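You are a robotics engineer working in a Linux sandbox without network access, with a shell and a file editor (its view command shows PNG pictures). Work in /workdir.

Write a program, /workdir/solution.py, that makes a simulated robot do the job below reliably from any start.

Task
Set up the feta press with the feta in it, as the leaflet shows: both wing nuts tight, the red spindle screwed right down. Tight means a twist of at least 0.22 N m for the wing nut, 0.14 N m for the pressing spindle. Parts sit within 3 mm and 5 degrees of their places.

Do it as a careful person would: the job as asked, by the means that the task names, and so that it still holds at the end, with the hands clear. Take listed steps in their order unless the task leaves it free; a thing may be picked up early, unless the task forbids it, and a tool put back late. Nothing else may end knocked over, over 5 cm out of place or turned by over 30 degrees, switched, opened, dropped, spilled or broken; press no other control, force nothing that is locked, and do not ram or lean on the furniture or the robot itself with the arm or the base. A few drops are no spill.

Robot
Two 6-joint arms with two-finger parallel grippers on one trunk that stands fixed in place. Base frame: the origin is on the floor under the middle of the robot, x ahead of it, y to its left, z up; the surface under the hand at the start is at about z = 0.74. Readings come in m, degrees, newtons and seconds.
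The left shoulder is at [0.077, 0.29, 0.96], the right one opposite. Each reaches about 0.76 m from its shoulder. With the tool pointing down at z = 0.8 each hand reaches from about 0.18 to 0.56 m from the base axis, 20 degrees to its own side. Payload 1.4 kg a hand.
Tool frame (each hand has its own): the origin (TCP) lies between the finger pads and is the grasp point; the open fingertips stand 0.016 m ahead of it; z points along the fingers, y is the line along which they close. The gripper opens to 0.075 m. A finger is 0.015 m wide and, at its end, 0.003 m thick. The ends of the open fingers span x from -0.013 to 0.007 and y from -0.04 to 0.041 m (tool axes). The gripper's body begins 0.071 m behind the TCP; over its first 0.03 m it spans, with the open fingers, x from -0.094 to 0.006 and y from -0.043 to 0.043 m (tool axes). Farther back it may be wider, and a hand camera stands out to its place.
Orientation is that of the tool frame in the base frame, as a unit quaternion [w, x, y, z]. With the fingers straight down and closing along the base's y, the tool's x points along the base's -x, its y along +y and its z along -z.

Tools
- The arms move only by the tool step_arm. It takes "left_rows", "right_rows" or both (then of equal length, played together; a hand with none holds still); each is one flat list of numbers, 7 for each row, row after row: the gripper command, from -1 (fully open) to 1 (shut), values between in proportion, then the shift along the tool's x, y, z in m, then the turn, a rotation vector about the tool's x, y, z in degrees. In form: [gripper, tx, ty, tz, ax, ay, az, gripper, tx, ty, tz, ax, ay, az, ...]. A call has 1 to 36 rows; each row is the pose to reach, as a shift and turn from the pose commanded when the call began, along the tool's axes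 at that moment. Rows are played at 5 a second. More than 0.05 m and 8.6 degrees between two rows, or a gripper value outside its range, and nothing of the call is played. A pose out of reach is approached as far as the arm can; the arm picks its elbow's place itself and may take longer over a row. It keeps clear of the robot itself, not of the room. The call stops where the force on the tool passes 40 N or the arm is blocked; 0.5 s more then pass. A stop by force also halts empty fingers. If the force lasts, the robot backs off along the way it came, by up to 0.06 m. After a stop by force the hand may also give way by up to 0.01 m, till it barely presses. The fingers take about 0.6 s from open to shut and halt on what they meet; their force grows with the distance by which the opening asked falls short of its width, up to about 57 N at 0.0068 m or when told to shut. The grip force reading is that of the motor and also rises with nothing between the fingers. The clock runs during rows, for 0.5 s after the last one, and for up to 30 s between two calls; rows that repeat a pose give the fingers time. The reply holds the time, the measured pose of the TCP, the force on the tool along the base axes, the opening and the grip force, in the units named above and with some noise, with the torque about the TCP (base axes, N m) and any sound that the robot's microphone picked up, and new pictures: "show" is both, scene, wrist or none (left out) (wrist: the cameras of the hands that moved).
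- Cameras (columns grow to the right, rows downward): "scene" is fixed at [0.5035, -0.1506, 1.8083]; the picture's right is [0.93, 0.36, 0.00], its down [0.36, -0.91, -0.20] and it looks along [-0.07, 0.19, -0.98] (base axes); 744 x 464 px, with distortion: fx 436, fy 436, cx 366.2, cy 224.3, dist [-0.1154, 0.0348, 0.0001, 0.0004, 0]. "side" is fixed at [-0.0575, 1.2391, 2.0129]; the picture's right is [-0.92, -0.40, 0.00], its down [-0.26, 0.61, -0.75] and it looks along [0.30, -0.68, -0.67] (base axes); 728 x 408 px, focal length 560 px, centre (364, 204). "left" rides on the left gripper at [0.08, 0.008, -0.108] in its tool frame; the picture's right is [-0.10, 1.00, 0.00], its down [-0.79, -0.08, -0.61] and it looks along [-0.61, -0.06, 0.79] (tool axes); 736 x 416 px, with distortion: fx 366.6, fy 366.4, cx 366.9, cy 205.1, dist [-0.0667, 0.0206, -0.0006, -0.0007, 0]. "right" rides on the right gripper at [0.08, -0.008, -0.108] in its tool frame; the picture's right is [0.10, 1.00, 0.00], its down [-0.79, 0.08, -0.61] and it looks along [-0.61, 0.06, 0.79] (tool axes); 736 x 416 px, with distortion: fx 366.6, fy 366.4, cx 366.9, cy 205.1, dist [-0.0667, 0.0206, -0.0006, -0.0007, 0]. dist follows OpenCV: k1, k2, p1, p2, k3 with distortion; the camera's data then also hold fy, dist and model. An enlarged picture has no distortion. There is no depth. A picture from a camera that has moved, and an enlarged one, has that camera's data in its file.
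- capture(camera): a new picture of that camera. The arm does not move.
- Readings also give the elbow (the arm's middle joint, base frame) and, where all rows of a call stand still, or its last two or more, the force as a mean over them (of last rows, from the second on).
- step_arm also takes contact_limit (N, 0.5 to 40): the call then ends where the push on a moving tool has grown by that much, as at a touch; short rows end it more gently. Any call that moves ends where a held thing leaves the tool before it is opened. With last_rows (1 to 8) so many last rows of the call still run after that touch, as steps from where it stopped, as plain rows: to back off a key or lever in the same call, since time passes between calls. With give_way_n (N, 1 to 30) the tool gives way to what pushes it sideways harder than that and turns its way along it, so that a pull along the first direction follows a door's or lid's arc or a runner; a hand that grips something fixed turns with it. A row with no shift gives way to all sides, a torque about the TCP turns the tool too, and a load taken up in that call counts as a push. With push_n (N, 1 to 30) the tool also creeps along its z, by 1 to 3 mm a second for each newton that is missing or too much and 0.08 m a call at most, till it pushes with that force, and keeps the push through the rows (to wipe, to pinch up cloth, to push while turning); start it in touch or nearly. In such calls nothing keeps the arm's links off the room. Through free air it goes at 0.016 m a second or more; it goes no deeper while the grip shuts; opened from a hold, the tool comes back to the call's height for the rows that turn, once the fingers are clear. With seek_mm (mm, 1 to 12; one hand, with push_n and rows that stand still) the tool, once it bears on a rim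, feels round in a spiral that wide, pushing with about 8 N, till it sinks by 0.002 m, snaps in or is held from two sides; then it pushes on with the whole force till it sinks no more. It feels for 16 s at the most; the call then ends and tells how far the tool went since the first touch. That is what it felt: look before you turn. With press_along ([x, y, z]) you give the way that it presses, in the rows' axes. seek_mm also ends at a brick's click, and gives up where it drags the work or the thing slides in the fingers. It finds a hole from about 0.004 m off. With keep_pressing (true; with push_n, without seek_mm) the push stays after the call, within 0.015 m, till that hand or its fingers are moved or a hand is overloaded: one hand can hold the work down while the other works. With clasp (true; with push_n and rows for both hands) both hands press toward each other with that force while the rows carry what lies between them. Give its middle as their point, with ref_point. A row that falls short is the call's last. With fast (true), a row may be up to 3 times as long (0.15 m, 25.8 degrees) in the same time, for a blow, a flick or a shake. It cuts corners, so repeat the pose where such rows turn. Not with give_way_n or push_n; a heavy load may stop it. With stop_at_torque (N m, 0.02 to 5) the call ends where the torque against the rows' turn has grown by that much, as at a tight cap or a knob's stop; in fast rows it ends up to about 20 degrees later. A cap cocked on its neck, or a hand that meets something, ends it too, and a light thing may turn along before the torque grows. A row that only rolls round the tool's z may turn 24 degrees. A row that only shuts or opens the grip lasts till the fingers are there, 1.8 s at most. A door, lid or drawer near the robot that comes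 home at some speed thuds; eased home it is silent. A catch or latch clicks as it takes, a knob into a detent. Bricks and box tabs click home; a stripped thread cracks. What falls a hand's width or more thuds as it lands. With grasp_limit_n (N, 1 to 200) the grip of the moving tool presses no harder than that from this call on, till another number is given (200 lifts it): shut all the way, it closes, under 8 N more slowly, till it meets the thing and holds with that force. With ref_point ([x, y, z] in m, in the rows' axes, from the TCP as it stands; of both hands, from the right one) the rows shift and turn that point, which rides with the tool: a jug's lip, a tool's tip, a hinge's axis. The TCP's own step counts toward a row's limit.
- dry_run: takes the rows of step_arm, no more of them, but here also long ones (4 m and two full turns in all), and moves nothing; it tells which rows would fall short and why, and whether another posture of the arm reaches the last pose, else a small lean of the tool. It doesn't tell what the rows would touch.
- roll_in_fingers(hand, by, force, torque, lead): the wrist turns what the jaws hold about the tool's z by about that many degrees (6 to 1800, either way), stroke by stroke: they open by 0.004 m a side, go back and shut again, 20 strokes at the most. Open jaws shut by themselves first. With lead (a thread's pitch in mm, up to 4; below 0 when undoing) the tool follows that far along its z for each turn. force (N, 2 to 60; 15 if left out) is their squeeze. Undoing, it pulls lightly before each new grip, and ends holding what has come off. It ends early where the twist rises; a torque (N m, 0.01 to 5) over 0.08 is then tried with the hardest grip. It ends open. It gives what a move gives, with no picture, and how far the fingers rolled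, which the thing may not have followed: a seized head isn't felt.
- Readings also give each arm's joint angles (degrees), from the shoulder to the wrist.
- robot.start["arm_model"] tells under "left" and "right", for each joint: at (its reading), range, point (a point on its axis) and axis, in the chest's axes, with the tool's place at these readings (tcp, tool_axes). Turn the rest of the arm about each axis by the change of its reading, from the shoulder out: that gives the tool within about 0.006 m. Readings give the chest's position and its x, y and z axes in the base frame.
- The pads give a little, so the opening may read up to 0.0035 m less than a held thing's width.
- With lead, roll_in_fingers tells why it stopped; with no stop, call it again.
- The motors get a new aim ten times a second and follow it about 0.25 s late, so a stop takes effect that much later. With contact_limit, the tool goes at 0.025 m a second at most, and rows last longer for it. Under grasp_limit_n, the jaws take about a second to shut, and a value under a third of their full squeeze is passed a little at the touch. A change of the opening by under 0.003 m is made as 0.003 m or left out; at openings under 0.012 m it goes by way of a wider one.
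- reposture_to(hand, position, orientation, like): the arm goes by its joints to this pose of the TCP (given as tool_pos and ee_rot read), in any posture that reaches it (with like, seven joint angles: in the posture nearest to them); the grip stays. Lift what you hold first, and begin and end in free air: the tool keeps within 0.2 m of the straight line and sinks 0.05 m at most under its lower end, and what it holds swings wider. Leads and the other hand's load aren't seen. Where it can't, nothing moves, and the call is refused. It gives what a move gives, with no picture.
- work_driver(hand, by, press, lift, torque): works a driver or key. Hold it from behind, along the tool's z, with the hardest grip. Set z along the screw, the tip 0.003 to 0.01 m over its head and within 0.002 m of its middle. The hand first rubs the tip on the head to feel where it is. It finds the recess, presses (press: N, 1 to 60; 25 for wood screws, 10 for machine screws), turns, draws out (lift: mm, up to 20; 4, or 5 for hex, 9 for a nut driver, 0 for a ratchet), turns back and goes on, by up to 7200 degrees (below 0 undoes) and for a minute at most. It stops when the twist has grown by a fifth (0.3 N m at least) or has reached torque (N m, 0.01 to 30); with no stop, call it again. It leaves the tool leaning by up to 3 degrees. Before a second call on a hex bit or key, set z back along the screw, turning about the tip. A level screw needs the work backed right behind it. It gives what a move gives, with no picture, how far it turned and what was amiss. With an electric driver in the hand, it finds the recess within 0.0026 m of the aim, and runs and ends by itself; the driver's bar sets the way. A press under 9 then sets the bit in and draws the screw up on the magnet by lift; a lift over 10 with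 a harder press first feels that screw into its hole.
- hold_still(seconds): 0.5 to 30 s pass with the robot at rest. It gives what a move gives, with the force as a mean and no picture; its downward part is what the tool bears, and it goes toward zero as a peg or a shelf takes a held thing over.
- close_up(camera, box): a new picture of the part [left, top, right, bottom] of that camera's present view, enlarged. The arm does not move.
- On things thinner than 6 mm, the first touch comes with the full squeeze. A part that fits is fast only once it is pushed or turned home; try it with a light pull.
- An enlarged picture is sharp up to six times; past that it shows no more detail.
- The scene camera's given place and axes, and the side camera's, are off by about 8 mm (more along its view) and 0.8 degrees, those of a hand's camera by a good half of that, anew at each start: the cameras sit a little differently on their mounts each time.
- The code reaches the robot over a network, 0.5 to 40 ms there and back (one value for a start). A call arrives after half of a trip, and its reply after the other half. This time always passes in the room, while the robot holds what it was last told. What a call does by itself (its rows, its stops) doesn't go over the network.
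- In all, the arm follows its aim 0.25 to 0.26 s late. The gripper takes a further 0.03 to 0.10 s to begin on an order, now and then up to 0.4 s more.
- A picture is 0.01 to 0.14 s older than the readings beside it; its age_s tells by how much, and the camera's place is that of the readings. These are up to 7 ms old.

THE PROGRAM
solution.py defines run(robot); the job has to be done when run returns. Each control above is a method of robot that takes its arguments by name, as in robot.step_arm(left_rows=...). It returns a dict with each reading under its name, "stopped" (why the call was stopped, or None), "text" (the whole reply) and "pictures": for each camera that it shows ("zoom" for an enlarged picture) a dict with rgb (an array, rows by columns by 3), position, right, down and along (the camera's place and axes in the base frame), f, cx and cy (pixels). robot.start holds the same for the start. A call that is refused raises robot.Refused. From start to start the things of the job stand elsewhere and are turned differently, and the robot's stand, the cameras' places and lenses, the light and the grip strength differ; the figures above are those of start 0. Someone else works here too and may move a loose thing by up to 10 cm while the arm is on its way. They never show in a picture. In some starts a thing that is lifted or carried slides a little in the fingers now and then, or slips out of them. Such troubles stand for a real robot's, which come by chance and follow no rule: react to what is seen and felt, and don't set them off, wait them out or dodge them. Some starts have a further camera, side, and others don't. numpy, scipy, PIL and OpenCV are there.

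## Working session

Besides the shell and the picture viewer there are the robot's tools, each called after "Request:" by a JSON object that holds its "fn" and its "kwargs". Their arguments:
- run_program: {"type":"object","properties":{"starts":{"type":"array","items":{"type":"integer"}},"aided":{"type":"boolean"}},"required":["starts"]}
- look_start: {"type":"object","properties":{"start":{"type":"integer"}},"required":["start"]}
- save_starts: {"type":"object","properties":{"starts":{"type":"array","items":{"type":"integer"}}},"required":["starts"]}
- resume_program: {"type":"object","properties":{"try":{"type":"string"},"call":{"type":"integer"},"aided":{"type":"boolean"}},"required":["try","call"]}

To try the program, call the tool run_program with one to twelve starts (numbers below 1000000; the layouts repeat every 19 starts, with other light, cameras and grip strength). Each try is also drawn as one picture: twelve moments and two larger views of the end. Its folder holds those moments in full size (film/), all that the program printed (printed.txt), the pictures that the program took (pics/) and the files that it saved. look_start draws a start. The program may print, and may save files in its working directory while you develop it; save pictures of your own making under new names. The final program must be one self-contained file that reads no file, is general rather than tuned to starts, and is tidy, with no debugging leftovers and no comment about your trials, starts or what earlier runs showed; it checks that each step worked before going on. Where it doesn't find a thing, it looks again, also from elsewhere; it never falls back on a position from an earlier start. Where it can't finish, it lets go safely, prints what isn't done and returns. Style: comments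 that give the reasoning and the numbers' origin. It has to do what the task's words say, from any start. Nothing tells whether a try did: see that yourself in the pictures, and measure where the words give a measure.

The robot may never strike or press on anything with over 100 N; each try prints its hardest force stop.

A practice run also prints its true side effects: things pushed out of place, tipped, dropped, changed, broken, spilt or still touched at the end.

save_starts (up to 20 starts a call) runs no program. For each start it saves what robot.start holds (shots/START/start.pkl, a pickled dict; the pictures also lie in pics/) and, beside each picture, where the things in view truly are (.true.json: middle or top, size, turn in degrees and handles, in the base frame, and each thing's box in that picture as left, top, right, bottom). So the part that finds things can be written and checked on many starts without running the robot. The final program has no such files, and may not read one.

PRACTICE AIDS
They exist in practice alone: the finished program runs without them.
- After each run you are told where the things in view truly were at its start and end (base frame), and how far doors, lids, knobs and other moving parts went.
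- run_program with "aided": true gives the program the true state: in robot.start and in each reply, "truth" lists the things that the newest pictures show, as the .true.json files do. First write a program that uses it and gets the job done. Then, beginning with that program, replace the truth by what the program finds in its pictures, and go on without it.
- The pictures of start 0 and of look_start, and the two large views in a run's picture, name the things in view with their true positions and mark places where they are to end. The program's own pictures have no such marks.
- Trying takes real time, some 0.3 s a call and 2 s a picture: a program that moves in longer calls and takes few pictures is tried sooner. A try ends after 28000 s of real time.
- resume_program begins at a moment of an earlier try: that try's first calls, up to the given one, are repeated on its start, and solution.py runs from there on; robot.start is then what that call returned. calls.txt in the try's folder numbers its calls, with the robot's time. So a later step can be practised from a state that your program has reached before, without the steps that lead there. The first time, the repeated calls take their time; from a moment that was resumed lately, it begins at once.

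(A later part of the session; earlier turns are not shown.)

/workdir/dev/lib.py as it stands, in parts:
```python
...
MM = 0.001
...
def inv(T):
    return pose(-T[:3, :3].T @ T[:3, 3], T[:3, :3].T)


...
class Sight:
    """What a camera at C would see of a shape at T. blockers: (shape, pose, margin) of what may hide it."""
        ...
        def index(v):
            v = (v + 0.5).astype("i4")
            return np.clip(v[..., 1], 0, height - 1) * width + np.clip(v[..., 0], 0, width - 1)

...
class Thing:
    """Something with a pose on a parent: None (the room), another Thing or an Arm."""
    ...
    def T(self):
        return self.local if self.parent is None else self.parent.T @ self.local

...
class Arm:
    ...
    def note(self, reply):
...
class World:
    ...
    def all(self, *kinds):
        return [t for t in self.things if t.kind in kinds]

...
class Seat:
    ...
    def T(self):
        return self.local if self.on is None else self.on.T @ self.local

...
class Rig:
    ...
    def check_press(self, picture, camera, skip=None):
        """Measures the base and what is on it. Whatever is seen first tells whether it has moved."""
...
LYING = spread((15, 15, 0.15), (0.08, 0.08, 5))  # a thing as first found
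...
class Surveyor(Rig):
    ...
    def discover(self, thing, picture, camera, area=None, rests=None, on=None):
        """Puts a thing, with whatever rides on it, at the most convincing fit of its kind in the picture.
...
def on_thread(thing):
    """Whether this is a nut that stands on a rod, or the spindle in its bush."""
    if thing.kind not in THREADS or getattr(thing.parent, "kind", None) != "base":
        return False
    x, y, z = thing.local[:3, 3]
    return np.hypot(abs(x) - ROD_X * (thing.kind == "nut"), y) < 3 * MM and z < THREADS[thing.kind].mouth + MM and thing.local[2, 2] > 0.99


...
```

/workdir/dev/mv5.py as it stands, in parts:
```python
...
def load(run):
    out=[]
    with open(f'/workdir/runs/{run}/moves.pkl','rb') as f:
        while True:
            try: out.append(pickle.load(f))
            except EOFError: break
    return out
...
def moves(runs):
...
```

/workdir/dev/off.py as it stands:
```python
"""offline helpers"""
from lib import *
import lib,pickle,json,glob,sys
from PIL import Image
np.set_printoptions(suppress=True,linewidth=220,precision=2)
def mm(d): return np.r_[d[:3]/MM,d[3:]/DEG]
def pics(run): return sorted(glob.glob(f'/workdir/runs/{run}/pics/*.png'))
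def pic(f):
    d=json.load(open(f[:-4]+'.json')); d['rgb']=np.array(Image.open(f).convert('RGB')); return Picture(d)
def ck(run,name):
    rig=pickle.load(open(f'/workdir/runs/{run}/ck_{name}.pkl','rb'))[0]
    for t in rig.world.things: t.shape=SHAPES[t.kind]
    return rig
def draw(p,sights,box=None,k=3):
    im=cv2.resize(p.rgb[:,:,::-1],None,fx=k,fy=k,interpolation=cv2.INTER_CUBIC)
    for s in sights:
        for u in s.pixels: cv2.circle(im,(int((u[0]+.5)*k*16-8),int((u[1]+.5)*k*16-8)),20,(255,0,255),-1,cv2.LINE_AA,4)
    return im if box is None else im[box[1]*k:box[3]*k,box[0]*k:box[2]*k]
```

```bash
cd /workdir/dev; export PYTHONPATH=.:$PYTHONPATH; grep CHECKPOINT ../runs/035_start73/log.txt | tail -3; ls ../runs/035_start73/pics | grep png | sed -n '1,2000p' | awk -F_ '$1>=380' | head -0; cat > /tmp/t1.py <<'EOF'
from off import *
import time
run='035_start73'
mv={}
f=open(f'/workdir/runs/{run}/moves.pkl','rb')
while True:
    try: m=pickle.load(f); mv[m[0]]=m
    except EOFError: break
P=pics(run); P=[p for p in P if not p.split('/')[-1].startswith('000')]
caps=[n for n in range(1,max(mv)) if n not in mv]
print(len(P),len(caps),P[:3])
ims=[]
for n in (1029,1032):
  for kind in ('nut','spindle','tube'):
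    R=ck(run,'nut-1'); w=R.world
    for a in R.arms: a.note(mv[n-1][4])
    arm=w.arms['left']; p=pic(P[caps.index(n)]); R.check_press(p,arm.camera)
    t=[t for t in w.all(kind) if t.parent is None or kind=='tube'][0]
    if kind=='tube': t=Thing(w,'tube',np.eye(4),LYING)
    x,y=w.base.T[:2,3]; t0=time.time(); old=lib.scan
    def sc(*a,**k):
        r=old(*a,**k); print([('%.2f %.2f %.2f'%(f.support,f.tint,f.sight.share)) for f in r[:4]]); return r
    lib.scan=sc
    r=R.discover(t,p,arm.camera,(x-.14,x+.14,y-.14,y+.14),on=w.base); lib.scan=old
    print(n,kind,r,(inv(w.base.T)@t.T)[:3,3]/MM,t.T[2,2],on_thread(t),'%.0fs'%(time.time()-t0))
    if kind=='nut': ims.append(draw(p,[Sight(p,arm.camera.T,t.shape,t.T)] if r else [],k=1))
cv2.imwrite('/tmp/a.png',np.vstack(ims))
EOF
python3 /tmp/t1.py
```

```text
 637  752.0 CHECKPOINT bar after call 637
 746  952.0 CHECKPOINT nut1 after call 746
1002 1392.6 CHECKPOINT nut-1 after call 1002
649 649 ['/workdir/runs/035_start73/pics/004_scene.png', '/workdir/runs/035_start73/pics/005_zoom.png', '/workdir/runs/035_start73/pics/006_zoom.png']Traceback (most recent call last):
  File "/tmp/t1.py", line 17, in <module>
    arm=w.arms['left']; p=pic(P[caps.index(n)]); R.check_press(p,arm.camera)
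                                                 ~~~~~~~~~~~~~^^^^^^^^^^^^^^
  File "/workdir/dev/lib.py", line 1435, in check_press
    raise Lost(base)
lib.Lost: the base isn't where it was
```

View /tmp/a.png

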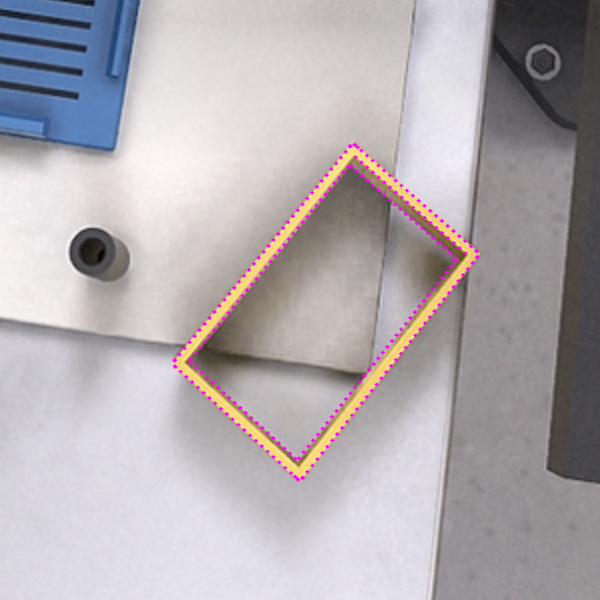

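```bash
cd /workdir/dev; export PYTHONPATH=.:$PYTHONPATH; ls ../runs/035_start73/pics | grep png | tail -3;  ls ../runs/035_start73/pics | grep png | head -12; sed -i 's/^P=pics(run); /P=sorted(pics(run),key=lambda p:int(p.split("\/")[-1].split("_")[0])); /' /tmp/t1.py; python3 /tmp/t1.py
```

```text
990_zoom.png
996_left.png
997_zoom.png
000_left.png
000_right.png
000_scene.png
000_side.png
004_scene.png
005_zoom.png
006_zoom.png
007_zoom.png
008_zoom.png
009_zoom.png
010_zoom.png
011_zoom.png
649 649 ['/workdir/runs/035_start73/pics/004_scene.png', '/workdir/runs/035_start73/pics/005_zoom.png', '/workdir/runs/035_start73/pics/006_zoom.png']
['0.75 0.71 1.00', '0.64 0.93 0.19', '0.60 1.00 0.25', '0.63 0.79 0.32']
1029 nut True [-88.14   0.23 131.45] 0.9998399918143919 True 4s
['0.47 0.00 0.97', '0.45 0.00 0.84', '0.45 0.00 0.84', '0.43 0.01 1.00']
1029 spindle False [ 148.2  -409.77   33.2 ] 0.001115717660416956 False 2s
['0.66 0.44 0.69', '0.59 0.52 0.68', '0.60 0.50 0.93', '0.62 0.14 1.00']
1029 tube False [-390.1  -157.03 -742.79] 1.0 False 2s
['0.77 0.72 0.99', '0.66 0.86 0.41', '0.56 1.00 0.40', '0.56 0.98 0.76']
1032 nut True [-88.31   0.03 131.91] 0.9997151059882116 True 4s
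['0.67 1.00 0.19', '0.74 0.00 0.07', '0.67 0.00 0.27', '0.61 0.00 0.35']
1032 spindle False [ 148.83 -410.65   32.89] 0.0011274849865742168 False 2s
['0.42 0.99 0.37', '0.47 0.82 0.89', '0.60 0.18 1.00', '0.57 0.20 1.00']
1032 tube False [-389.66 -158.48 -743.1 ] 1.0 False 1s
```

```bash
cd /workdir; cp -r dev/src dev/src_ctx9a; cat solution.py
```

```text
import sys; sys.path.insert(0,'/workdir/dev')
import dv
def run(robot): dv.main(robot)
```

Request:
{"fn": "run_program", "kwargs": {"starts": [78,80,81,83,84,85,87,89,90,92], "aided": true}}

```text
start 78: the program ran to its end; ended at 1195 s after 769 calls; force stops 0; side effects: none; picture: runs/037_start78/film.png
truly, at the start (base frame, m): press base middle [0.417, 0.095, 0.807], turned 14.0 degrees; drip tray middle [0.536, 0.306, 0.761], turned -89.0 degrees; drain plate middle [0.414, 0.303, 0.766], turned -89.0 degrees; cheese mould middle [0.275, 0.266, 0.779], turned 76.0 degrees; feta block middle [0.426, -0.098, 0.772], turned -89.0 degrees; pressing plate middle [0.268, -0.068, 0.767], turned 6.0 degrees; cross bar middle [0.511, -0.147, 0.769], turned -89.0 degrees; spacer tube middle [0.371, 0.433, 0.795], turned -89.0 degrees; spacer tube middle [0.471, 0.434, 0.795], turned -89.0 degrees; wing nut middle [0.352, -0.219, 0.763], turned -89.0 degrees; wing nut middle [0.296, -0.24, 0.76], turned 168.0 degrees; pressing spindle middle [0.407, -0.258, 0.773], turned 141.0 degrees; white prep board middle [0.423, 0.339, 0.753], turned -89.0 degrees; green prep board middle [0.391, -0.148, 0.757], turned -89.0 degrees; feta press leaflet middle [0.734, 0.063, 0.873], turned -82.0 degrees
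truly, at the end (base frame, m): press base middle [0.348, 0.091, 0.807], turned 9.0 degrees; drip tray middle [0.348, 0.09, 0.773], turned -171.0 degrees; drain plate middle [0.347, 0.091, 0.782], turned -171.0 degrees; cheese mould middle [0.347, 0.091, 0.801], turned 9.0 degrees; feta block middle [0.346, 0.091, 0.794], turned -170.0 degrees; pressing plate middle [0.346, 0.092, 0.829], turned 9.0 degrees; cross bar middle [0.348, 0.092, 0.857], turned -171.0 degrees; spacer tube middle [0.435, 0.105, 0.807], turned -26.0 degrees; spacer tube middle [0.261, 0.077, 0.807], turned 38.0 degrees; wing nut middle [0.261, 0.077, 0.875], turned 88.0 degrees; wing nut middle [0.435, 0.106, 0.875], turned 41.0 degrees; pressing spindle middle [0.348, 0.092, 0.876], turned 117.0 degrees
DONE real 2382 cpu 153 rss 269 ['325:fingers met something on their way to nut', '330:nut lies otherwise than planned']

start 80: the program ran to its end; ended at 1326 s after 872 calls; force stops 0; side effects: none; picture: runs/037_start80/film.png
truly, at the start (base frame, m): press base middle [0.495, 0.131, 0.807], turned 162.0 degrees; drip tray middle [0.578, 0.359, 0.761], turned -93.0 degrees; drain plate middle [0.456, 0.365, 0.766], turned -93.0 degrees; cheese mould middle [0.336, 0.437, 0.779], turned -138.0 degrees; feta block middle [0.509, -0.097, 0.772], turned -94.0 degrees; pressing plate middle [0.41, -0.077, 0.767], turned -36.0 degrees; cross bar middle [0.59, -0.153, 0.769], turned -94.0 degrees; spacer tube middle [0.423, 0.497, 0.795], turned -93.0 degrees; spacer tube middle [0.523, 0.492, 0.795], turned -93.0 degrees; wing nut middle [0.422, -0.244, 0.76], turned -158.0 degrees; wing nut middle [0.356, -0.208, 0.763], turned -94.0 degrees; pressing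 spindle middle [0.461, -0.184, 0.773], turned 166.0 degrees; green prep board middle [0.471, -0.145, 0.757], turned -94.0 degrees; white prep board middle [0.468, 0.4, 0.753], turned -93.0 degrees
truly, at the end (base frame, m): press base middle [0.39, 0.179, 0.807], turned 159.0 degrees; drip tray middle [0.389, 0.179, 0.773], turned 159.0 degrees; drain plate middle [0.389, 0.179, 0.782], turned 159.0 degrees; cheese mould middle [0.388, 0.18, 0.801], turned 159.0 degrees; feta block middle [0.39, 0.18, 0.794], turned -21.0 degrees; pressing plate middle [0.387, 0.181, 0.829], turned -21.0 degrees; cross bar middle [0.39, 0.179, 0.857], turned -21.0 degrees; spacer tube middle [0.308, 0.21, 0.807], turned -86.0 degrees; spacer tube middle [0.472, 0.148, 0.807], turned -144.0 degrees; wing nut middle [0.472, 0.148, 0.875], turned -166.0 degrees; wing nut middle [0.308, 0.21, 0.875], turned 148.0 degrees; pressing spindle middle [0.39, 0.179, 0.876], turned 132.0 degrees
DONE real 2545 cpu 186 rss 308

start 81: the program ran to its end; ended at 596 s after 257 calls; force stops 0; side effects: none; picture: runs/037_start81/film.png
truly, at the start (base frame, m): press base middle [0.426, 0.118, 0.807], turned 19.0 degrees; drip tray middle [0.519, 0.356, 0.761], turned -92.0 degrees; drain plate middle [0.397, 0.36, 0.766], turned -92.0 degrees; cheese mould middle [0.272, 0.354, 0.779], turned 162.0 degrees; feta block middle [0.446, -0.085, 0.772], turned 99.0 degrees; pressing plate middle [0.327, -0.036, 0.765], turned -18.0 degrees; cross bar middle [0.544, -0.184, 0.769], turned -94.0 degrees; spacer tube middle [0.361, 0.492, 0.795], turned -92.0 degrees; spacer tube middle [0.461, 0.488, 0.795], turned -92.0 degrees; wing nut middle [0.38, -0.244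, 0.763], turned -94.0 degrees; wing nut middle [0.29, -0.236, 0.76], turned 161.0 degrees; pressing spindle middle [0.46, -0.249, 0.783], turned -94.0 degrees; green prep board middle [0.424, -0.177, 0.757], turned -94.0 degrees; white prep board middle [0.408, 0.395, 0.753], turned -92.0 degrees; feta press leaflet middle [0.712, 0.226, 0.873], turned -86.0 degrees
truly, at the end (base frame, m): press base middle [0.362, 0.107, 0.807], turned 17.0 degrees; drip tray middle [0.361, 0.106, 0.773], turned -163.0 degrees; drain plate middle [0.361, 0.107, 0.782], turned 17.0 degrees; cheese mould middle [0.361, 0.108, 0.801], turned -163.0 degrees; feta block middle [0.445, -0.086, 0.772], turned 99.0 degrees; pressing plate middle [0.327, -0.036, 0.765], turned -18.0 degrees; cross bar middle [0.544, -0.184, 0.769], turned -94.0 degrees; spacer tube middle [0.361, 0.492, 0.795], turned -92.0 degrees; spacer tube middle [0.461, 0.488, 0.795], turned -92.0 degrees; wing nut middle [0.38, -0.244, 0.763], turned -94.0 degrees; wing nut middle [0.292, -0.236, 0.76], turned 161.0 degrees; pressing spindle middle [0.46, -0.249, 0.783], turned -94.0 degrees; white prep board middle [0.408, 0.395, 0.753], turned -92.0 degrees
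GAVE UP ('feta', 0) there is no way to bring the feta to its place
real 1213 cpu 330 rss 275 ['103:drain has slipped', '199:feta has slipped', '217:there is no way to bring feta to its place', '220:there is no way to bring feta to its place', '223:there is no way to bring feta to its place', '226:there is no way to bring feta to its place', '229:there is no way to bring feta to its place', '232:there is no way to bring feta to its place', '235:there is no way to bring feta to its place', '238:there is no way to bring feta to its place', '241:there is no way to bring feta to its place', '244:there is no way to bring feta to its place', '247:there is no way to bring feta to its place', '250:there is no way to bring feta to its place', '253:there is no way to bring feta to its place']

start 83: the program ran to its end; ended at 1354 s after 840 calls; force stops 0; side effects: none; picture: runs/037_start83/film.png
truly, at the start (base frame, m): press base middle [0.525, 0.189, 0.807], turned -165.0 degrees; drip tray middle [0.63, 0.483, 0.761], turned 0.0 degrees; drain plate middle [0.471, 0.406, 0.766], turned -90.0 degrees; cheese mould middle [0.351, 0.519, 0.779], turned 60.0 degrees; feta block middle [0.528, -0.019, 0.772], turned -86.0 degrees; pressing plate middle [0.325, -0.217, 0.763], turned 98.0 degrees; cross bar middle [0.616, -0.063, 0.769], turned -86.0 degrees; spacer tube middle [0.431, 0.537, 0.795], turned -90.0 degrees; spacer tube middle [0.531, 0.536, 0.795], turned -90.0 degrees; wing nut middle [0.459, -0.072, 0.76], turned -70.0 degrees; wing nut middle [0.391, -0.148, 0.763], turned -86.0 degrees; pressing spindle middle [0.553, -0.111, 0.773], turned 94.0 degrees; white prep board middle [0.481, 0.441, 0.753], turned -90.0 degrees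; red lead middle [0.656, -0.36, 0.743]; blue lead middle [0.656, -0.51, 0.743]; green prep board middle [0.496, -0.071, 0.757], turned -86.0 degrees
truly, at the end (base frame, m): press base middle [0.392, 0.178, 0.807], turned -177.0 degrees; drip tray middle [0.392, 0.179, 0.773], turned 3.0 degrees; drain plate middle [0.391, 0.178, 0.782], turned -177.0 degrees; cheese mould middle [0.39, 0.178, 0.801], turned 3.0 degrees; feta block middle [0.39, 0.177, 0.794], turned 2.0 degrees; pressing plate middle [0.39, 0.179, 0.829], turned -177.0 degrees; cross bar middle [0.391, 0.178, 0.857], turned 3.0 degrees; spacer tube middle [0.304, 0.174, 0.807], turned -17.0 degrees; spacer tube middle [0.48, 0.183, 0.807], turned 106.0 degrees; wing nut middle [0.48, 0.182, 0.875], turned 171.0 degrees; wing nut middle [0.304, 0.174, 0.875], turned 141.0 degrees; pressing spindle middle [0.391, 0.178, 0.876], turned 142.0 degrees
DONE real 2628 cpu 210 rss 258 ['351:nut lies otherwise than planned', '368:nut has slipped']

start 84: the program ran to its end; ended at 1288 s after 841 calls; force stops 0; side effects: none; picture: runs/037_start84/film.png
truly, at the start (base frame, m): press base middle [0.385, 0.229, 0.807], turned -154.0 degrees; drip tray middle [0.508, 0.477, 0.761], turned -90.0 degrees; drain plate middle [0.386, 0.478, 0.766], turned -90.0 degrees; cheese mould middle [0.27, 0.422, 0.779], turned -105.0 degrees; feta block middle [0.45, 0.04, 0.772], turned 146.0 degrees; pressing plate middle [0.329, 0.044, 0.767], turned 105.0 degrees; cross bar middle [0.551, -0.053, 0.769], turned -92.0 degrees; spacer tube middle [0.347, 0.608, 0.795], turned -90.0 degrees; spacer tube middle [0.447, 0.608, 0.795], turned -90.0 degrees; wing nut middle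 [0.371, -0.045, 0.76], turned 23.0 degrees; wing nut middle [0.334, -0.145, 0.76], turned -159.0 degrees; pressing spindle middle [0.482, -0.148, 0.773], turned 96.0 degrees; green prep board middle [0.431, -0.049, 0.757], turned -92.0 degrees; white prep board middle [0.397, 0.513, 0.753], turned -90.0 degrees
truly, at the end (base frame, m): press base middle [0.389, 0.221, 0.807], turned -160.0 degrees; drip tray middle [0.388, 0.222, 0.773], turned -160.0 degrees; drain plate middle [0.387, 0.221, 0.782], turned -160.0 degrees; cheese mould middle [0.387, 0.221, 0.801], turned -159.0 degrees; feta block middle [0.389, 0.221, 0.794], turned -159.0 degrees; pressing plate middle [0.387, 0.22, 0.829], turned 21.0 degrees; cross bar middle [0.389, 0.222, 0.857], turned 20.0 degrees; spacer tube middle [0.472, 0.251, 0.807], turned -94.0 degrees; wing nut middle [0.472, 0.252, 0.875], turned -110.0 degrees; wing nut middle [0.306, 0.191, 0.875], turned -171.0 degrees; pressing spindle middle [0.389, 0.222, 0.876], turned -60.0 degrees; white prep board middle [0.397, 0.513, 0.753], turned -90.0 degrees
DONE real 2554 cpu 175 rss 310 ['355:nut lies otherwise than planned', '378:nut has slipped', '538:nut lies otherwise than planned']

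start 85: the program ran to its end; ended at 1437 s after 906 calls; force stops 0; side effects: none; picture: runs/037_start85/film.png
truly, at the start (base frame, m): press base middle [0.536, 0.152, 0.807], turned 9.0 degrees; drip tray middle [0.657, 0.479, 0.761], turned 125.0 degrees; drain plate middle [0.494, 0.395, 0.766], turned -90.0 degrees; cheese mould middle [0.372, 0.355, 0.779], turned -22.0 degrees; feta block middle [0.459, -0.05, 0.772], turned -134.0 degrees; pressing plate middle [0.374, -0.216, 0.767], turned 79.0 degrees; cross bar middle [0.619, -0.104, 0.769], turned -90.0 degrees; spacer tube middle [0.454, 0.525, 0.795], turned -90.0 degrees; spacer tube middle [0.554, 0.524, 0.795], turned -90.0 degrees; wing nut middle [0.459, -0.173, 0.763], turned -90.0 degrees; wing nut middle [0.36, -0.108, 0.76], turned 148.0 degrees; pressing spindle middle [0.533, -0.207, 0.773], turned -113.0 degrees; white prep board middle [0.504, 0.43, 0.753], turned -90.0 degrees; green prep board middle [0.499, -0.103, 0.757], turned -90.0 degrees; red lead middle [0.656, -0.36, 0.743]; blue lead middle [0.656, -0.51, 0.743]
truly, at the end (base frame, m): press base middle [0.392, 0.157, 0.807], turned -22.0 degrees; drip tray middle [0.392, 0.158, 0.773], turned 158.0 degrees; drain plate middle [0.391, 0.157, 0.782], turned 158.0 degrees; cheese mould middle [0.392, 0.158, 0.801], turned -22.0 degrees; feta block middle [0.392, 0.157, 0.794], turned 158.0 degrees; pressing plate middle [0.393, 0.157, 0.829], turned 158.0 degrees; cross bar middle [0.392, 0.158, 0.857], turned -22.0 degrees; spacer tube middle [0.31, 0.19, 0.807], turned -174.0 degrees; spacer tube middle [0.474, 0.125, 0.807], turned -144.0 degrees; wing nut middle [0.474, 0.125,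 0.875], turned -1.0 degrees; wing nut middle [0.31, 0.19, 0.875], turned 13.0 degrees; pressing spindle middle [0.392, 0.158, 0.876], turned -155.0 degrees
DONE real 2715 cpu 239 rss 339 ['336:bar lies otherwise than planned', '546:nut lies otherwise than planned', '564:fingers missed nut', "567:nut isn't where it was", '582:nut lies otherwise than planned']

start 87: the program ran to its end; ended at 1341 s after 866 calls; force stops 0; side effects: none; picture: runs/037_start87/film.png
truly, at the start (base frame, m): press base middle [0.439, 0.016, 0.807], turned -1.0 degrees; drip tray middle [0.588, 0.275, 0.761], turned -86.0 degrees; drain plate middle [0.466, 0.267, 0.766], turned -86.0 degrees; cheese mould middle [0.351, 0.296, 0.779], turned 65.0 degrees; feta block middle [0.501, -0.201, 0.772], turned -135.0 degrees; pressing plate middle [0.381, -0.162, 0.767], turned 120.0 degrees; cross bar middle [0.571, -0.278, 0.769], turned -102.0 degrees; spacer tube middle [0.417, 0.394, 0.795], turned -86.0 degrees; spacer tube middle [0.517, 0.401, 0.795], turned -86.0 degrees; wing nut middle [0.373, -0.313, 0.76], turned 52.0 degrees; wing nut middle [0.332, -0.3, 0.763], turned -102.0 degrees; pressing spindle middle [0.429, -0.328, 0.773], turned 144.0 degrees; green prep board middle [0.454, -0.254, 0.757], turned -102.0 degrees; white prep board middle [0.474, 0.302, 0.753], turned -86.0 degrees; red lead middle [0.606, -0.51, 0.743]
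truly, at the end (base frame, m): press base middle [0.365, 0.057, 0.807], turned 24.0 degrees; drip tray middle [0.365, 0.057, 0.773], turned 24.0 degrees; drain plate middle [0.364, 0.057, 0.782], turned 25.0 degrees; cheese mould middle [0.364, 0.055, 0.801], turned 25.0 degrees; feta block middle [0.365, 0.054, 0.794], turned -155.0 degrees; pressing plate middle [0.365, 0.055, 0.829], turned -155.0 degrees; cross bar middle [0.366, 0.058, 0.857], turned -156.0 degrees; spacer tube middle [0.286, 0.02, 0.807], turned -10.0 degrees; spacer tube middle [0.446, 0.094, 0.807], turned -93.0 degrees; wing nut middle [0.446, 0.093, 0.875], turned -77.0 degrees; wing nut middle [0.285, 0.021, 0.875], turned -62.0 degrees; pressing spindle middle [0.366, 0.058, 0.876], turned -152.0 degrees
DONE real 2598 cpu 186 rss 266 ['354:nut lies otherwise than planned']

start 89: the program ran to its end; ended at 1383 s after 891 calls; force stops 0; side effects: none; picture: runs/037_start89/film.png
truly, at the start (base frame, m): press base middle [0.452, 0.199, 0.807], turned -170.0 degrees; drip tray middle [0.593, 0.486, 0.761], turned 91.0 degrees; drain plate middle [0.439, 0.385, 0.766], turned 91.0 degrees; cheese mould middle [0.316, 0.53, 0.779], turned 74.0 degrees; feta block middle [0.492, -0.005, 0.772], turned -90.0 degrees; pressing plate middle [0.297, 0.041, 0.767], turned -73.0 degrees; cross bar middle [0.577, -0.055, 0.769], turned -90.0 degrees; spacer tube middle [0.428, 0.606, 0.795], turned -96.0 degrees; spacer tube middle [0.527, 0.596, 0.795], turned -96.0 degrees; wing nut middle [0.425, -0.052, 0.76], turned -115.0 degrees; wing nut middle [0.325, -0.046, 0.76], turned -43.0 degrees; pressing spindle middle [0.446, -0.154, 0.773], turned -93.0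 degrees; green prep board middle [0.457, -0.055, 0.757], turned -90.0 degrees; white prep board middle [0.468, 0.507, 0.753], turned -96.0 degrees
truly, at the end (base frame, m): press base middle [0.402, 0.197, 0.807], turned -178.0 degrees; drip tray middle [0.402, 0.198, 0.773], turned 2.0 degrees; drain plate middle [0.402, 0.197, 0.782], turned 2.0 degrees; cheese mould middle [0.402, 0.197, 0.801], turned 2.0 degrees; feta block middle [0.402, 0.198, 0.794], turned 2.0 degrees; pressing plate middle [0.401, 0.198, 0.829], turned -178.0 degrees; cross bar middle [0.402, 0.198, 0.857], turned -178.0 degrees; spacer tube middle [0.314, 0.195, 0.807], turned -36.0 degrees; spacer tube middle [0.49, 0.2, 0.807], turned 173.0 degrees; wing nut middle [0.314, 0.194, 0.875], turned -159.0 degrees; wing nut middle [0.49, 0.2, 0.875], turned -174.0 degrees; pressing spindle middle [0.402, 0.198, 0.876], turned 127.0 degrees
DONE real 2648 cpu 199 rss 255 ['53:tray lies otherwise than planned', '320:fingers met something on their way to bar', '378:nut lies otherwise than planned', '558:nut lies otherwise than planned']

start 90: the program ran to its end; ended at 1366 s after 847 calls; force stops 0; side effects: none; picture: runs/037_start90/film.png
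truly, at the start (base frame, m): press base middle [0.507, 0.08, 0.807], turned -24.0 degrees; drip tray middle [0.614, 0.296, 0.761], turned -102.0 degrees; drain plate middle [0.495, 0.321, 0.766], turned -102.0 degrees; cheese mould middle [0.369, 0.335, 0.779], turned 105.0 degrees; feta block middle [0.304, -0.283, 0.76], turned -76.0 degrees; pressing plate middle [0.329, -0.127, 0.767], turned 57.0 degrees; cross bar middle [0.615, -0.199, 0.769], turned -82.0 degrees; spacer tube middle [0.482, 0.456, 0.795], turned -102.0 degrees; spacer tube middle [0.579, 0.436, 0.795], turned -102.0 degrees; wing nut middle [0.506, -0.196, 0.76], turned 83.0 degrees; wing nut middle [0.399, -0.255, 0.76], turned 170.0 degrees; pressing spindle middle [0.562, -0.304, 0.773], turned 108.0 degrees; green prep board middle [0.496, -0.215, 0.757], turned -82.0 degrees; white prep board middle [0.511, 0.353, 0.753], turned -102.0 degrees
truly, at the end (base frame, m): press base middle [0.393, 0.155, 0.807], turned 0.0 degrees; drip tray middle [0.392, 0.155, 0.773], turned -180.0 degrees; drain plate middle [0.392, 0.155, 0.782], turned 180.0 degrees; cheese mould middle [0.392, 0.155, 0.801], turned -180.0 degrees; feta block middle [0.391, 0.155, 0.794], turned 0.0 degrees; pressing plate middle [0.392, 0.156, 0.829], turned 1.0 degrees; cross bar middle [0.392, 0.156, 0.857], turned 0.0 degrees; spacer tube middle [0.304, 0.155, 0.807], turned 19.0 degrees; spacer tube middle [0.481, 0.156, 0.807], turned -9.0 degrees; wing nut middle [0.481, 0.156, 0.875], turned 170.0 degrees; wing nut middle [0.305, 0.155, 0.875], turned -176.0 degrees; pressing spindle middle [0.392, 0.156, 0.876], turned -163.0 degrees
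DONE real 2571 cpu 196 rss 270 ['330:fingers missed nut', "333:nut isn't where it was"]

start 92: the program ran to its end; ended at 1663 s after 1048 calls; force stops 0; side effects: none; picture: runs/037_start92/film.png
truly, at the start (base frame, m): press base middle [0.54, 0.135, 0.807], turned 180.0 degrees; drip tray middle [0.654, 0.422, 0.761], turned -4.0 degrees; drain plate middle [0.477, 0.367, 0.766], turned -89.0 degrees; cheese mould middle [0.347, 0.47, 0.779], turned 170.0 degrees; feta block middle [0.559, -0.09, 0.772], turned -101.0 degrees; pressing plate middle [0.428, -0.033, 0.767], turned 149.0 degrees; cross bar middle [0.633, -0.155, 0.769], turned -101.0 degrees; spacer tube middle [0.435, 0.496, 0.795], turned -89.0 degrees; spacer tube middle [0.535, 0.498, 0.795], turned -89.0 degrees; wing nut middle [0.448, -0.2, 0.76], turned 35.0 degrees; wing nut middle [0.394, -0.18, 0.763], turned -101.0 degrees; pressing spindle middle [0.511, -0.232, 0.773], turned -110.0 degrees; white prep board middle [0.487, 0.402, 0.753], turned -89.0 degrees; red lead middle [0.656, -0.41, 0.743]; green prep board middle [0.515, -0.132, 0.757], turned -101.0 degrees
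truly, at the end (base frame, m): press base middle [0.388, 0.163, 0.807], turned 174.0 degrees; drip tray middle [0.387, 0.163, 0.773], turned -6.0 degrees; drain plate middle [0.388, 0.164, 0.782], turned 174.0 degrees; cheese mould middle [0.388, 0.163, 0.801], turned 174.0 degrees; feta block middle [0.388, 0.163, 0.794], turned -7.0 degrees; pressing plate middle [0.388, 0.162, 0.829], turned 174.0 degrees; cross bar middle [0.388, 0.163, 0.857], turned -6.0 degrees; spacer tube middle [0.475, 0.153, 0.807], turned -32.0 degrees; spacer tube middle [0.301, 0.173, 0.807], turned 1.0 degrees; wing nut middle [0.475, 0.153, 0.875], turned -152.0 degrees; wing nut middle [0.3, 0.173, 0.875], turned 148.0 degrees; pressing spindle middle [0.388, 0.163, 0.876], turned 131.0 degrees
DONE real 3072 cpu 289 rss 308 ['411:nut lies otherwise than planned', '456:nut has slipped', '492:nut has slipped', '676:fingers missed nut', "679:nut isn't where it was", '711:nut has slipped']
```

```bash
cd /workdir/dev; ./lg 037_start81 185 224 230 | grep -v "route rows\|steer miss" | head -90; for r in ../runs/037_*; do echo $r; grep TRU $r/log.txt | sed -n '5p' | cut -c14-220; grep END $r/log.txt | cut -c14-200; done
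```

```text
 185 252.3 see drain left f366 True [0.78 0.80 n361] [0.76 0.72 n355] d [-0.5 2. 0.3 0. 0. -0.]
 185 252.3 see base left f366 True [0.83 1.00 n185] d [-0.1 -1.1 0.3 -0.1 0. -0.]
 185 252.3 see mould left f366 True [0.83 0.99 n358] [0.83 0.99 n358] d [-0.2 0.4 0.2 -0.1 -0. -0.2]
 185 252.3 EST mou[-0.1, 0.4, 34.2, -0.2] tra[-0.6, -0.5, 24.4, -0.5] dra[-0.1, 2.3, 27.7, 0.0]
 185 252.3 TRU tra[-1.2, -0.7, 33.0]+0 dra[-1.0, 0.3, 42.0]+0 mou[-0.7, 1.2, 61.0]+0
 185 252.3 CHECKPOINT feta after call 185
 185 252.3 >> stack feta 
 185 252.3 leg feta right grasp [-2.8 0. 43.6] z [0.26, 0.0, -0.97] y [0.0, 1.0, 0.0] direct cpu 0.4
 185 252.3 >> take right feta 
 186 259.2 step l 26 p [112.9 544.6 999.2] q [81 6 94 80 0 0] w72.5 g0 F [0.12, 0.95, 0.26] M [0.03, -0.03, -0.01] 
 187 267.1 step r 36 p [461.5 -248. 926.3] q [8 30 77 67 12 -56] w74.9 g0 F [-1.8, -1.2, -0.8] M [-0.02, -0.01, 0.02] 
 188 269.8 step r 11 p [450.4 -97.5 872.2] q [28 36 79 57 14 -68] w74.9 g0 F [0.0, 0.8, 1.0] M [-0.02, -0.01, -0.04] 
 189 269.8 see plate right f366 True [0.79 0.93 n323] d [-2.5 2.4 -3.3 -0.3 -0.1 -0.2]
 189 269.8 see feta right f366 True [0.86 1.00 n89] [0.86 1.00 n88] d [1.6 -2.3 1.1 -0.1 0.1 -0.]
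 190 271.1 step r 1 {'grasp_limit_n': 200} p [451.5 -98.8 873.2] q [28 36 80 56 14 -68] w69.0 g0 F [0.13, 0.0, 0.47] M [-0.03, 0.06, -0.03] 
 191 272.3 step r 3 p [451.6 -93.8 821.] q [29 41 85 47 14 -67] w69.0 g0 F [0.1, 0.0, 0.6] M [0.01, 0.02, -0.01] 
 192 273.2 step r 2 p [449. -93.8 818.4] q [29 40 85 46 14 -67] w69.0 g0 F [1.2, -0.1, -0.7] M [-0.01, 0.02, -0.02] 
 193 273.2 see plate right f366 True [0.73 0.93 n244] d [-1.3 0.9 -0.3 0. -0.2 0.]
 193 273.2 see feta right f366 True [0.85 1.00 n124] [0.85 1.00 n125] d [-0.1 -0.2 0. -0.1 -0. 0.1]
 194 274.5 step r 2 p [449.4 -92.5 815.9] q [29 41 86 46 14 -67] w69.0 g0 F [-0.1, -0.1, -0.1] M [0.0, 0.0, -0.02] 
 195 276.0 step r 2 {'contact_limit': 5} p [449.9 -88. 796.5] q [30 43 87 42 14 -66] w69.0 g0 F [0.2, 0.0, 0.9] M [0.01, 0.06, -0.01] 
 196 276.9 step r 2 p [447.9 -88.3 794.5] q [30 43 87 42 14 -66] w69.0 g0 F [0.3, -0.5, 0.5] M [0.0, 0.0, 0.01] 
 197 277.9 step r 2 p [448.6 -87.6 794.5] q [30 43 87 42 14 -66] w69.0 g0 F [0.9, 0.5, -1.1] M [0.02, 0.0, 0.01] 
 198 279.6 step r 1 {'grasp_limit_n': 7} p [449.2 -87. 796.1] q [30 43 87 42 14 -66] w53.8 g10 F [-0.24, 0.07, 0.36] M [0.02, -0.09, -0.01] 
 199 280.8 step r 2 p [448.6 -87.5 820.6] q [30 40 85 46 14 -66] w44.5 g0 F [0.0, 0.2, -1.4] M [0.0, -0.03, 0.0] STOP stopped in row 2 (right hand): the held thing left the tool; the commanded pose is now the measured one
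 199 280.8 !! take the feta has slipped
 199 280.8 !! stack the feta has slipped
 199 280.8 TROUBLE the feta has slipped
 199 280.8 >> recover 
 199 280.8 >> shed right
 200 283.3 hold l 0 {'seconds': 2} p [113. 544.8 999.2] q [81 6 94 80 0 0] w72.5 g0 F [0.14, 0.21, -0.01] M [0.0, -0.01, -0.01] 
 201 284.7 step r 1 p [448.8 -87.2 820.9] q [30 40 85 46 14 -66] w74.9 g0 F [0.05, 0.19, 0.23] M [0.02, -0.01, 0.05] 
 202 285.6 step r 2 p [450.5 -97.5 857.5] q [28 37 82 53 14 -68] w74.9 g0 F [1.5, 1.3, -0.3] M [0.0, 0.02, 0.0] 
 202 285.6 >> find_again feta
 202 285.6 >> take_stock feta
 203 293.4 step r 36 p [243. -542.9 987.8] q [-54 13 89 76 4 -18] w74.9 g0 F [0.3, -0.2, 0.5] M [0.02, 0.01, 0.05] 
 204 296.7 step r 14 p [109.4 -547.6 1008.] q [-81 5 95 80 0 -1] w74.9 g0 F [0.0, -0.16, -0.12] M [-0.02, -0.02, 0.04] 
 214 296.7 see base scene f1677 True [0.75 1.00 n618] [0.75 0.99 n618] d [0.4 -0.2 0. 0. 0. -0.]
 214 296.7 see green board scene f1677 True [0.81 0.93 n189] [0.81 0.92 n188] d [0.1 0. 0.5 -0. 0. -0.]
 214 296.7 see bar scene f1677 True [0.80 0.82 n474] [0.83 0.82 n369] d [-0.1 -0. -0.2 0. 0.4 0.]
 214 296.7 see plate scene f1677 True [0.75 0.93 n340] [0.76 0.93 n340] d [0. 0. -0.1 0.1 -0.1 0.]
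 214 296.7 see tube scene f1677 True [0.85 0.98 n152] [0.85 1.00 n152] d [0. 0. 0. 0. -0. 0.1]
 214 296.7 see tube scene f1677 True [0.85 0.97 n152] [0.85 0.99 n152] d [0. -0. 0. 0. -0. 1.4]
 214 296.7 see spindle scene f1677 True [0.77 0.99 n194] [0.78 1.00 n194] d [0. -0. 0. -0. -0. 0.]
 214 296.7 see nut scene f1677 True [0.78 0.99 n204] [0.78 0.99 n204] d [-0. 0. -0. -0. 0.2 -0.]
 214 296.7 see nut scene f1677 True [0.80 0.86 n207] [0.80 0.86 n207] d [0. 0. -0. 0. -0. 0.]
 214 296.7 see feta scene f1677 True [0.79 1.00 n36] [0.85 1.00 n37] d [0.1 0. -0.1 -0. 0. -0.4]
 214 296.7 >> stack feta 
 215 316.9 step l 26 p [593.2 402.6 837.1] q [11 45 76 26 2 -5] w72.5 g0 F [-0.1, -0.5, 0.3] M [-0.01, 0.03, -0.01] 
 216 316.9 see feta left f366 True [0.22 1.00 n46] [0.66 0.90 n19] d [-0.3 -36.7 0.8 6. -0.2 3.8]
 217 316.9 see feta left f715 True [0.49 0.81 n29] d [-3.9 -0.7 2.2 -0.7 2.4 -1.1]
 217 316.9 !! stack there is no way to bring the feta to its place
 217 316.9 TROUBLE there is no way to bring the feta to its place
 217 316.9 >> recover 
 217 316.9 >> stack feta 
 218 340.8 step l 5 p [584.6 384.2 832.8] q [10 44 80 25 -5 7] w72.5 g0 F [2.03, 0.53, 0.21] M [0.02, 0.01, 0.01] 
 219 340.8 see feta left f366 True [0.86 0.87 n23] [0.00 0.00 n23] d [-2.3 -9.6 6.8 -2.7 8.7 5.3]
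 220 340.8 see feta left f941 True [0.87 0.81 n25] d [-0.3 -0.1 -0.9 -0.7 1.3 0.3]
 220 340.8 !! stack there is no way to bring the feta to its place
 220 340.8 TROUBLE there is no way to bring the feta to its place
 220 340.8 >> recover 
 220 340.8 >> stack feta 
 221 363.5 step l 4 p [588.4 374.7 842.6] q [9 43 79 25 -5 7] w72.5 g0 F [0.22, 0.17, -0.7] M [0.04, -0.02, 0.01] 
 222 363.5 see feta left f366 True [0.86 0.90 n32] [0.86 0.92 n35] d [-1.8 0.8 0.6 0.6 1.4 1.5]
 223 363.5 see feta left f949 True [0.83 0.69 n32] d [-0.2 0. -0.4 -0. 0.9 0.]
 223 363.5 !! stack there is no way to bring the feta to its place
 223 363.5 TROUBLE there is no way to bring the feta to its place
 223 363.5 >> recover 
 223 363.5 >> stack feta 
 224 386.6 step l 4 p [585.5 376.5 843.] q [10 42 80 25 -5 7] w72.5 g0 F [1.23, 0.21, -0.07] M [0.02, 0.0, 0.01] 
../runs/037_start78
TRU tra[-0.3, -0.9, 33.0]+0 dra[-1.3, -0.6, 42.0]+0 mou[-0.9, 0.3, 61.0]+0 fet[-1.9, 0.7, 54.0]+0 pla[-1.9, 0.7, 89.0]-1
ND bar[0.6, 0.3, 110.2, -0.1] dra[-1.0, 0.4, 27.3, -0.1] mou[-1.0, 0.5, 34.3, 0.1] pla[-1.2, 1.3, 72.5, -0.1] tub[87.7, -0.5, 24.1, 59.9] tub[-88.0, 0.4, 24.0, -59.5] spi[0.1, -0.0, 104.3
../runs/037_start80
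TRU tra[-0.2, 1.0, 33.0]+0 dra[0.8, 1.2, 42.0]+0 mou[1.0, 0.2, 61.0]+0 fet[0.0, 0.0, 54.0]+0 pla[2.1, -0.6, 89.0]+0
ND bar[-0.1, -0.4, 110.3, 0.1] dra[-4.6, -0.7, 28.0, 0.0] mou[1.8, -0.6, 34.4, -0.0] pla[2.9, -1.2, 73.1, 0.0] tub[88.0, 0.1, 24.1, 29.9] tub[-88.3, -0.9, 24.0, -29.7] spi[-0.0, -0.1, 104
../runs/037_start81
ND mou[-0.1, 0.4, 34.2, -0.2] tra[-0.6, -0.5, 24.4, -0.5] dra[-0.2, 2.3, 27.7, 0.0]
../runs/037_start83
TRU tra[0.0, 0.0, 33.0]+0 dra[1.0, -0.1, 42.0]+0 mou[1.0, -0.1, 61.0]+0 fet[2.1, 1.9, 54.0]-1 pla[2.0, -0.1, 89.0]+0
ND bar[-0.3, 0.3, 110.5, 0.0] dra[-0.7, 0.8, 28.0, 0.4] mou[-1.1, -0.1, 34.4, -0.2] pla[-2.4, 1.4, 73.8, -0.1] tub[88.6, 0.6, 24.5, -0.2] tub[-88.1, -0.3, 24.3, -89.5] spi[-0.1, 0.0, 104.
../runs/037_start84
TRU tra[0.9, -0.4, 33.0]+0 dra[2.2, 0.0, 42.0]+1 mou[1.8, -0.9, 61.0]+2 fet[0.0, 0.0, 54.0]+2 pla[1.8, -0.9, 89.0]+1
ND bar[0.1, 0.2, 110.4, -0.1] dra[-2.3, -1.1, 27.7, -0.3] mou[-2.0, 0.2, 34.2, 1.2] pla[-2.5, 1.6, 74.5, 0.9] tub[88.0, -0.2, 24.2, -29.9] tub[-87.7, 0.1, 23.5, 59.2] spi[0.0, -0.0, 103.8
../runs/037_start85
TRU tra[-0.2, 1.0, 33.0]+0 dra[-1.0, -0.2, 42.0]+1 mou[0.0, 0.0, 61.0]+1 fet[0.0, 0.0, 54.0]+0 pla[0.2, -1.0, 89.0]+1
ND bar[-0.2, 0.5, 110.3, -0.2] dra[-0.3, 0.7, 27.9, 0.2] mou[0.3, 0.3, 34.6, 0.3] pla[-0.0, -0.8, 74.0, 0.2] tub[88.4, 0.5, 24.2, -30.2] tub[-88.2, 0.1, 24.1, -59.4] spi[-0.1, 0.0, 104.3,
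../runs/037_start87
TRU tra[0.5, 0.9, 33.0]+0 dra[-0.9, 0.5, 42.0]+0 mou[-2.2, 0.1, 61.0]+0 fet[-1.0, -1.7, 54.0]+0 pla[-1.4, -0.4, 89.0]+0
ND bar[0.9, 0.5, 110.6, 0.0] dra[-1.5, -2.3, 28.5, -0.0] mou[-2.3, -0.3, 34.6, 0.2] pla[-1.4, -0.1, 73.7, 0.4] tub[88.7, 0.3, 24.4, -29.8] tub[-87.9, -0.2, 24.3, 59.1] spi[0.0, 0.2, 102.6
../runs/037_start89
TRU tra[1.0, -0.2, 33.0]+0 dra[0.0, 0.0, 42.0]+0 mou[-0.2, -1.0, 61.0]+0 fet[-0.2, -1.0, 54.0]+0 pla[0.8, -1.2, 89.0]+0
ND bar[0.4, 0.6, 111.1, 0.1] dra[-0.1, 0.4, 27.3, 0.6] mou[-0.0, 0.6, 34.4, 0.2] pla[-0.8, 2.3, 73.8, 0.4] tub[88.1, 0.5, 24.1, 89.6] tub[-87.8, 0.8, 23.7, 60.2] spi[0.1, 0.1, 104.6, -55.
../runs/037_start90
TRU tra[0.0, 0.0, 33.0]+0 dra[-1.0, 0.0, 42.0]+0 mou[0.0, 0.0, 61.0]+0 fet[-1.0, 0.0, 54.0]+0 pla[0.0, 1.0, 89.0]+0
ND bar[0.0, -0.5, 110.7, 0.1] dra[1.2, -3.1, 27.8, -1.2] mou[0.1, -0.2, 34.5, -0.0] pla[-0.0, -1.2, 73.1, 0.2] tub[87.9, -0.2, 24.3, -60.3] tub[-88.6, -0.3, 24.6, 89.9] spi[0.0, -0.0, 104
../runs/037_start92
TRU tra[1.0, 0.1, 33.0]+0 dra[0.1, -1.0, 42.0]+0 mou[-1.0, -0.1, 61.0]+0 fet[0.0, 0.0, 54.0]+0 pla[-0.1, 1.0, 89.0]+0
ND bar[0.8, 0.4, 110.3, 0.2] dra[0.1, 1.1, 27.9, 0.2] mou[0.9, -0.1, 34.5, -0.0] pla[0.3, -1.8, 73.3, -0.0] tub[88.4, -0.0, 24.1, 60.2] tub[-87.8, 0.5, 24.5, 89.1] spi[0.1, 0.1, 104.1, -4
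```

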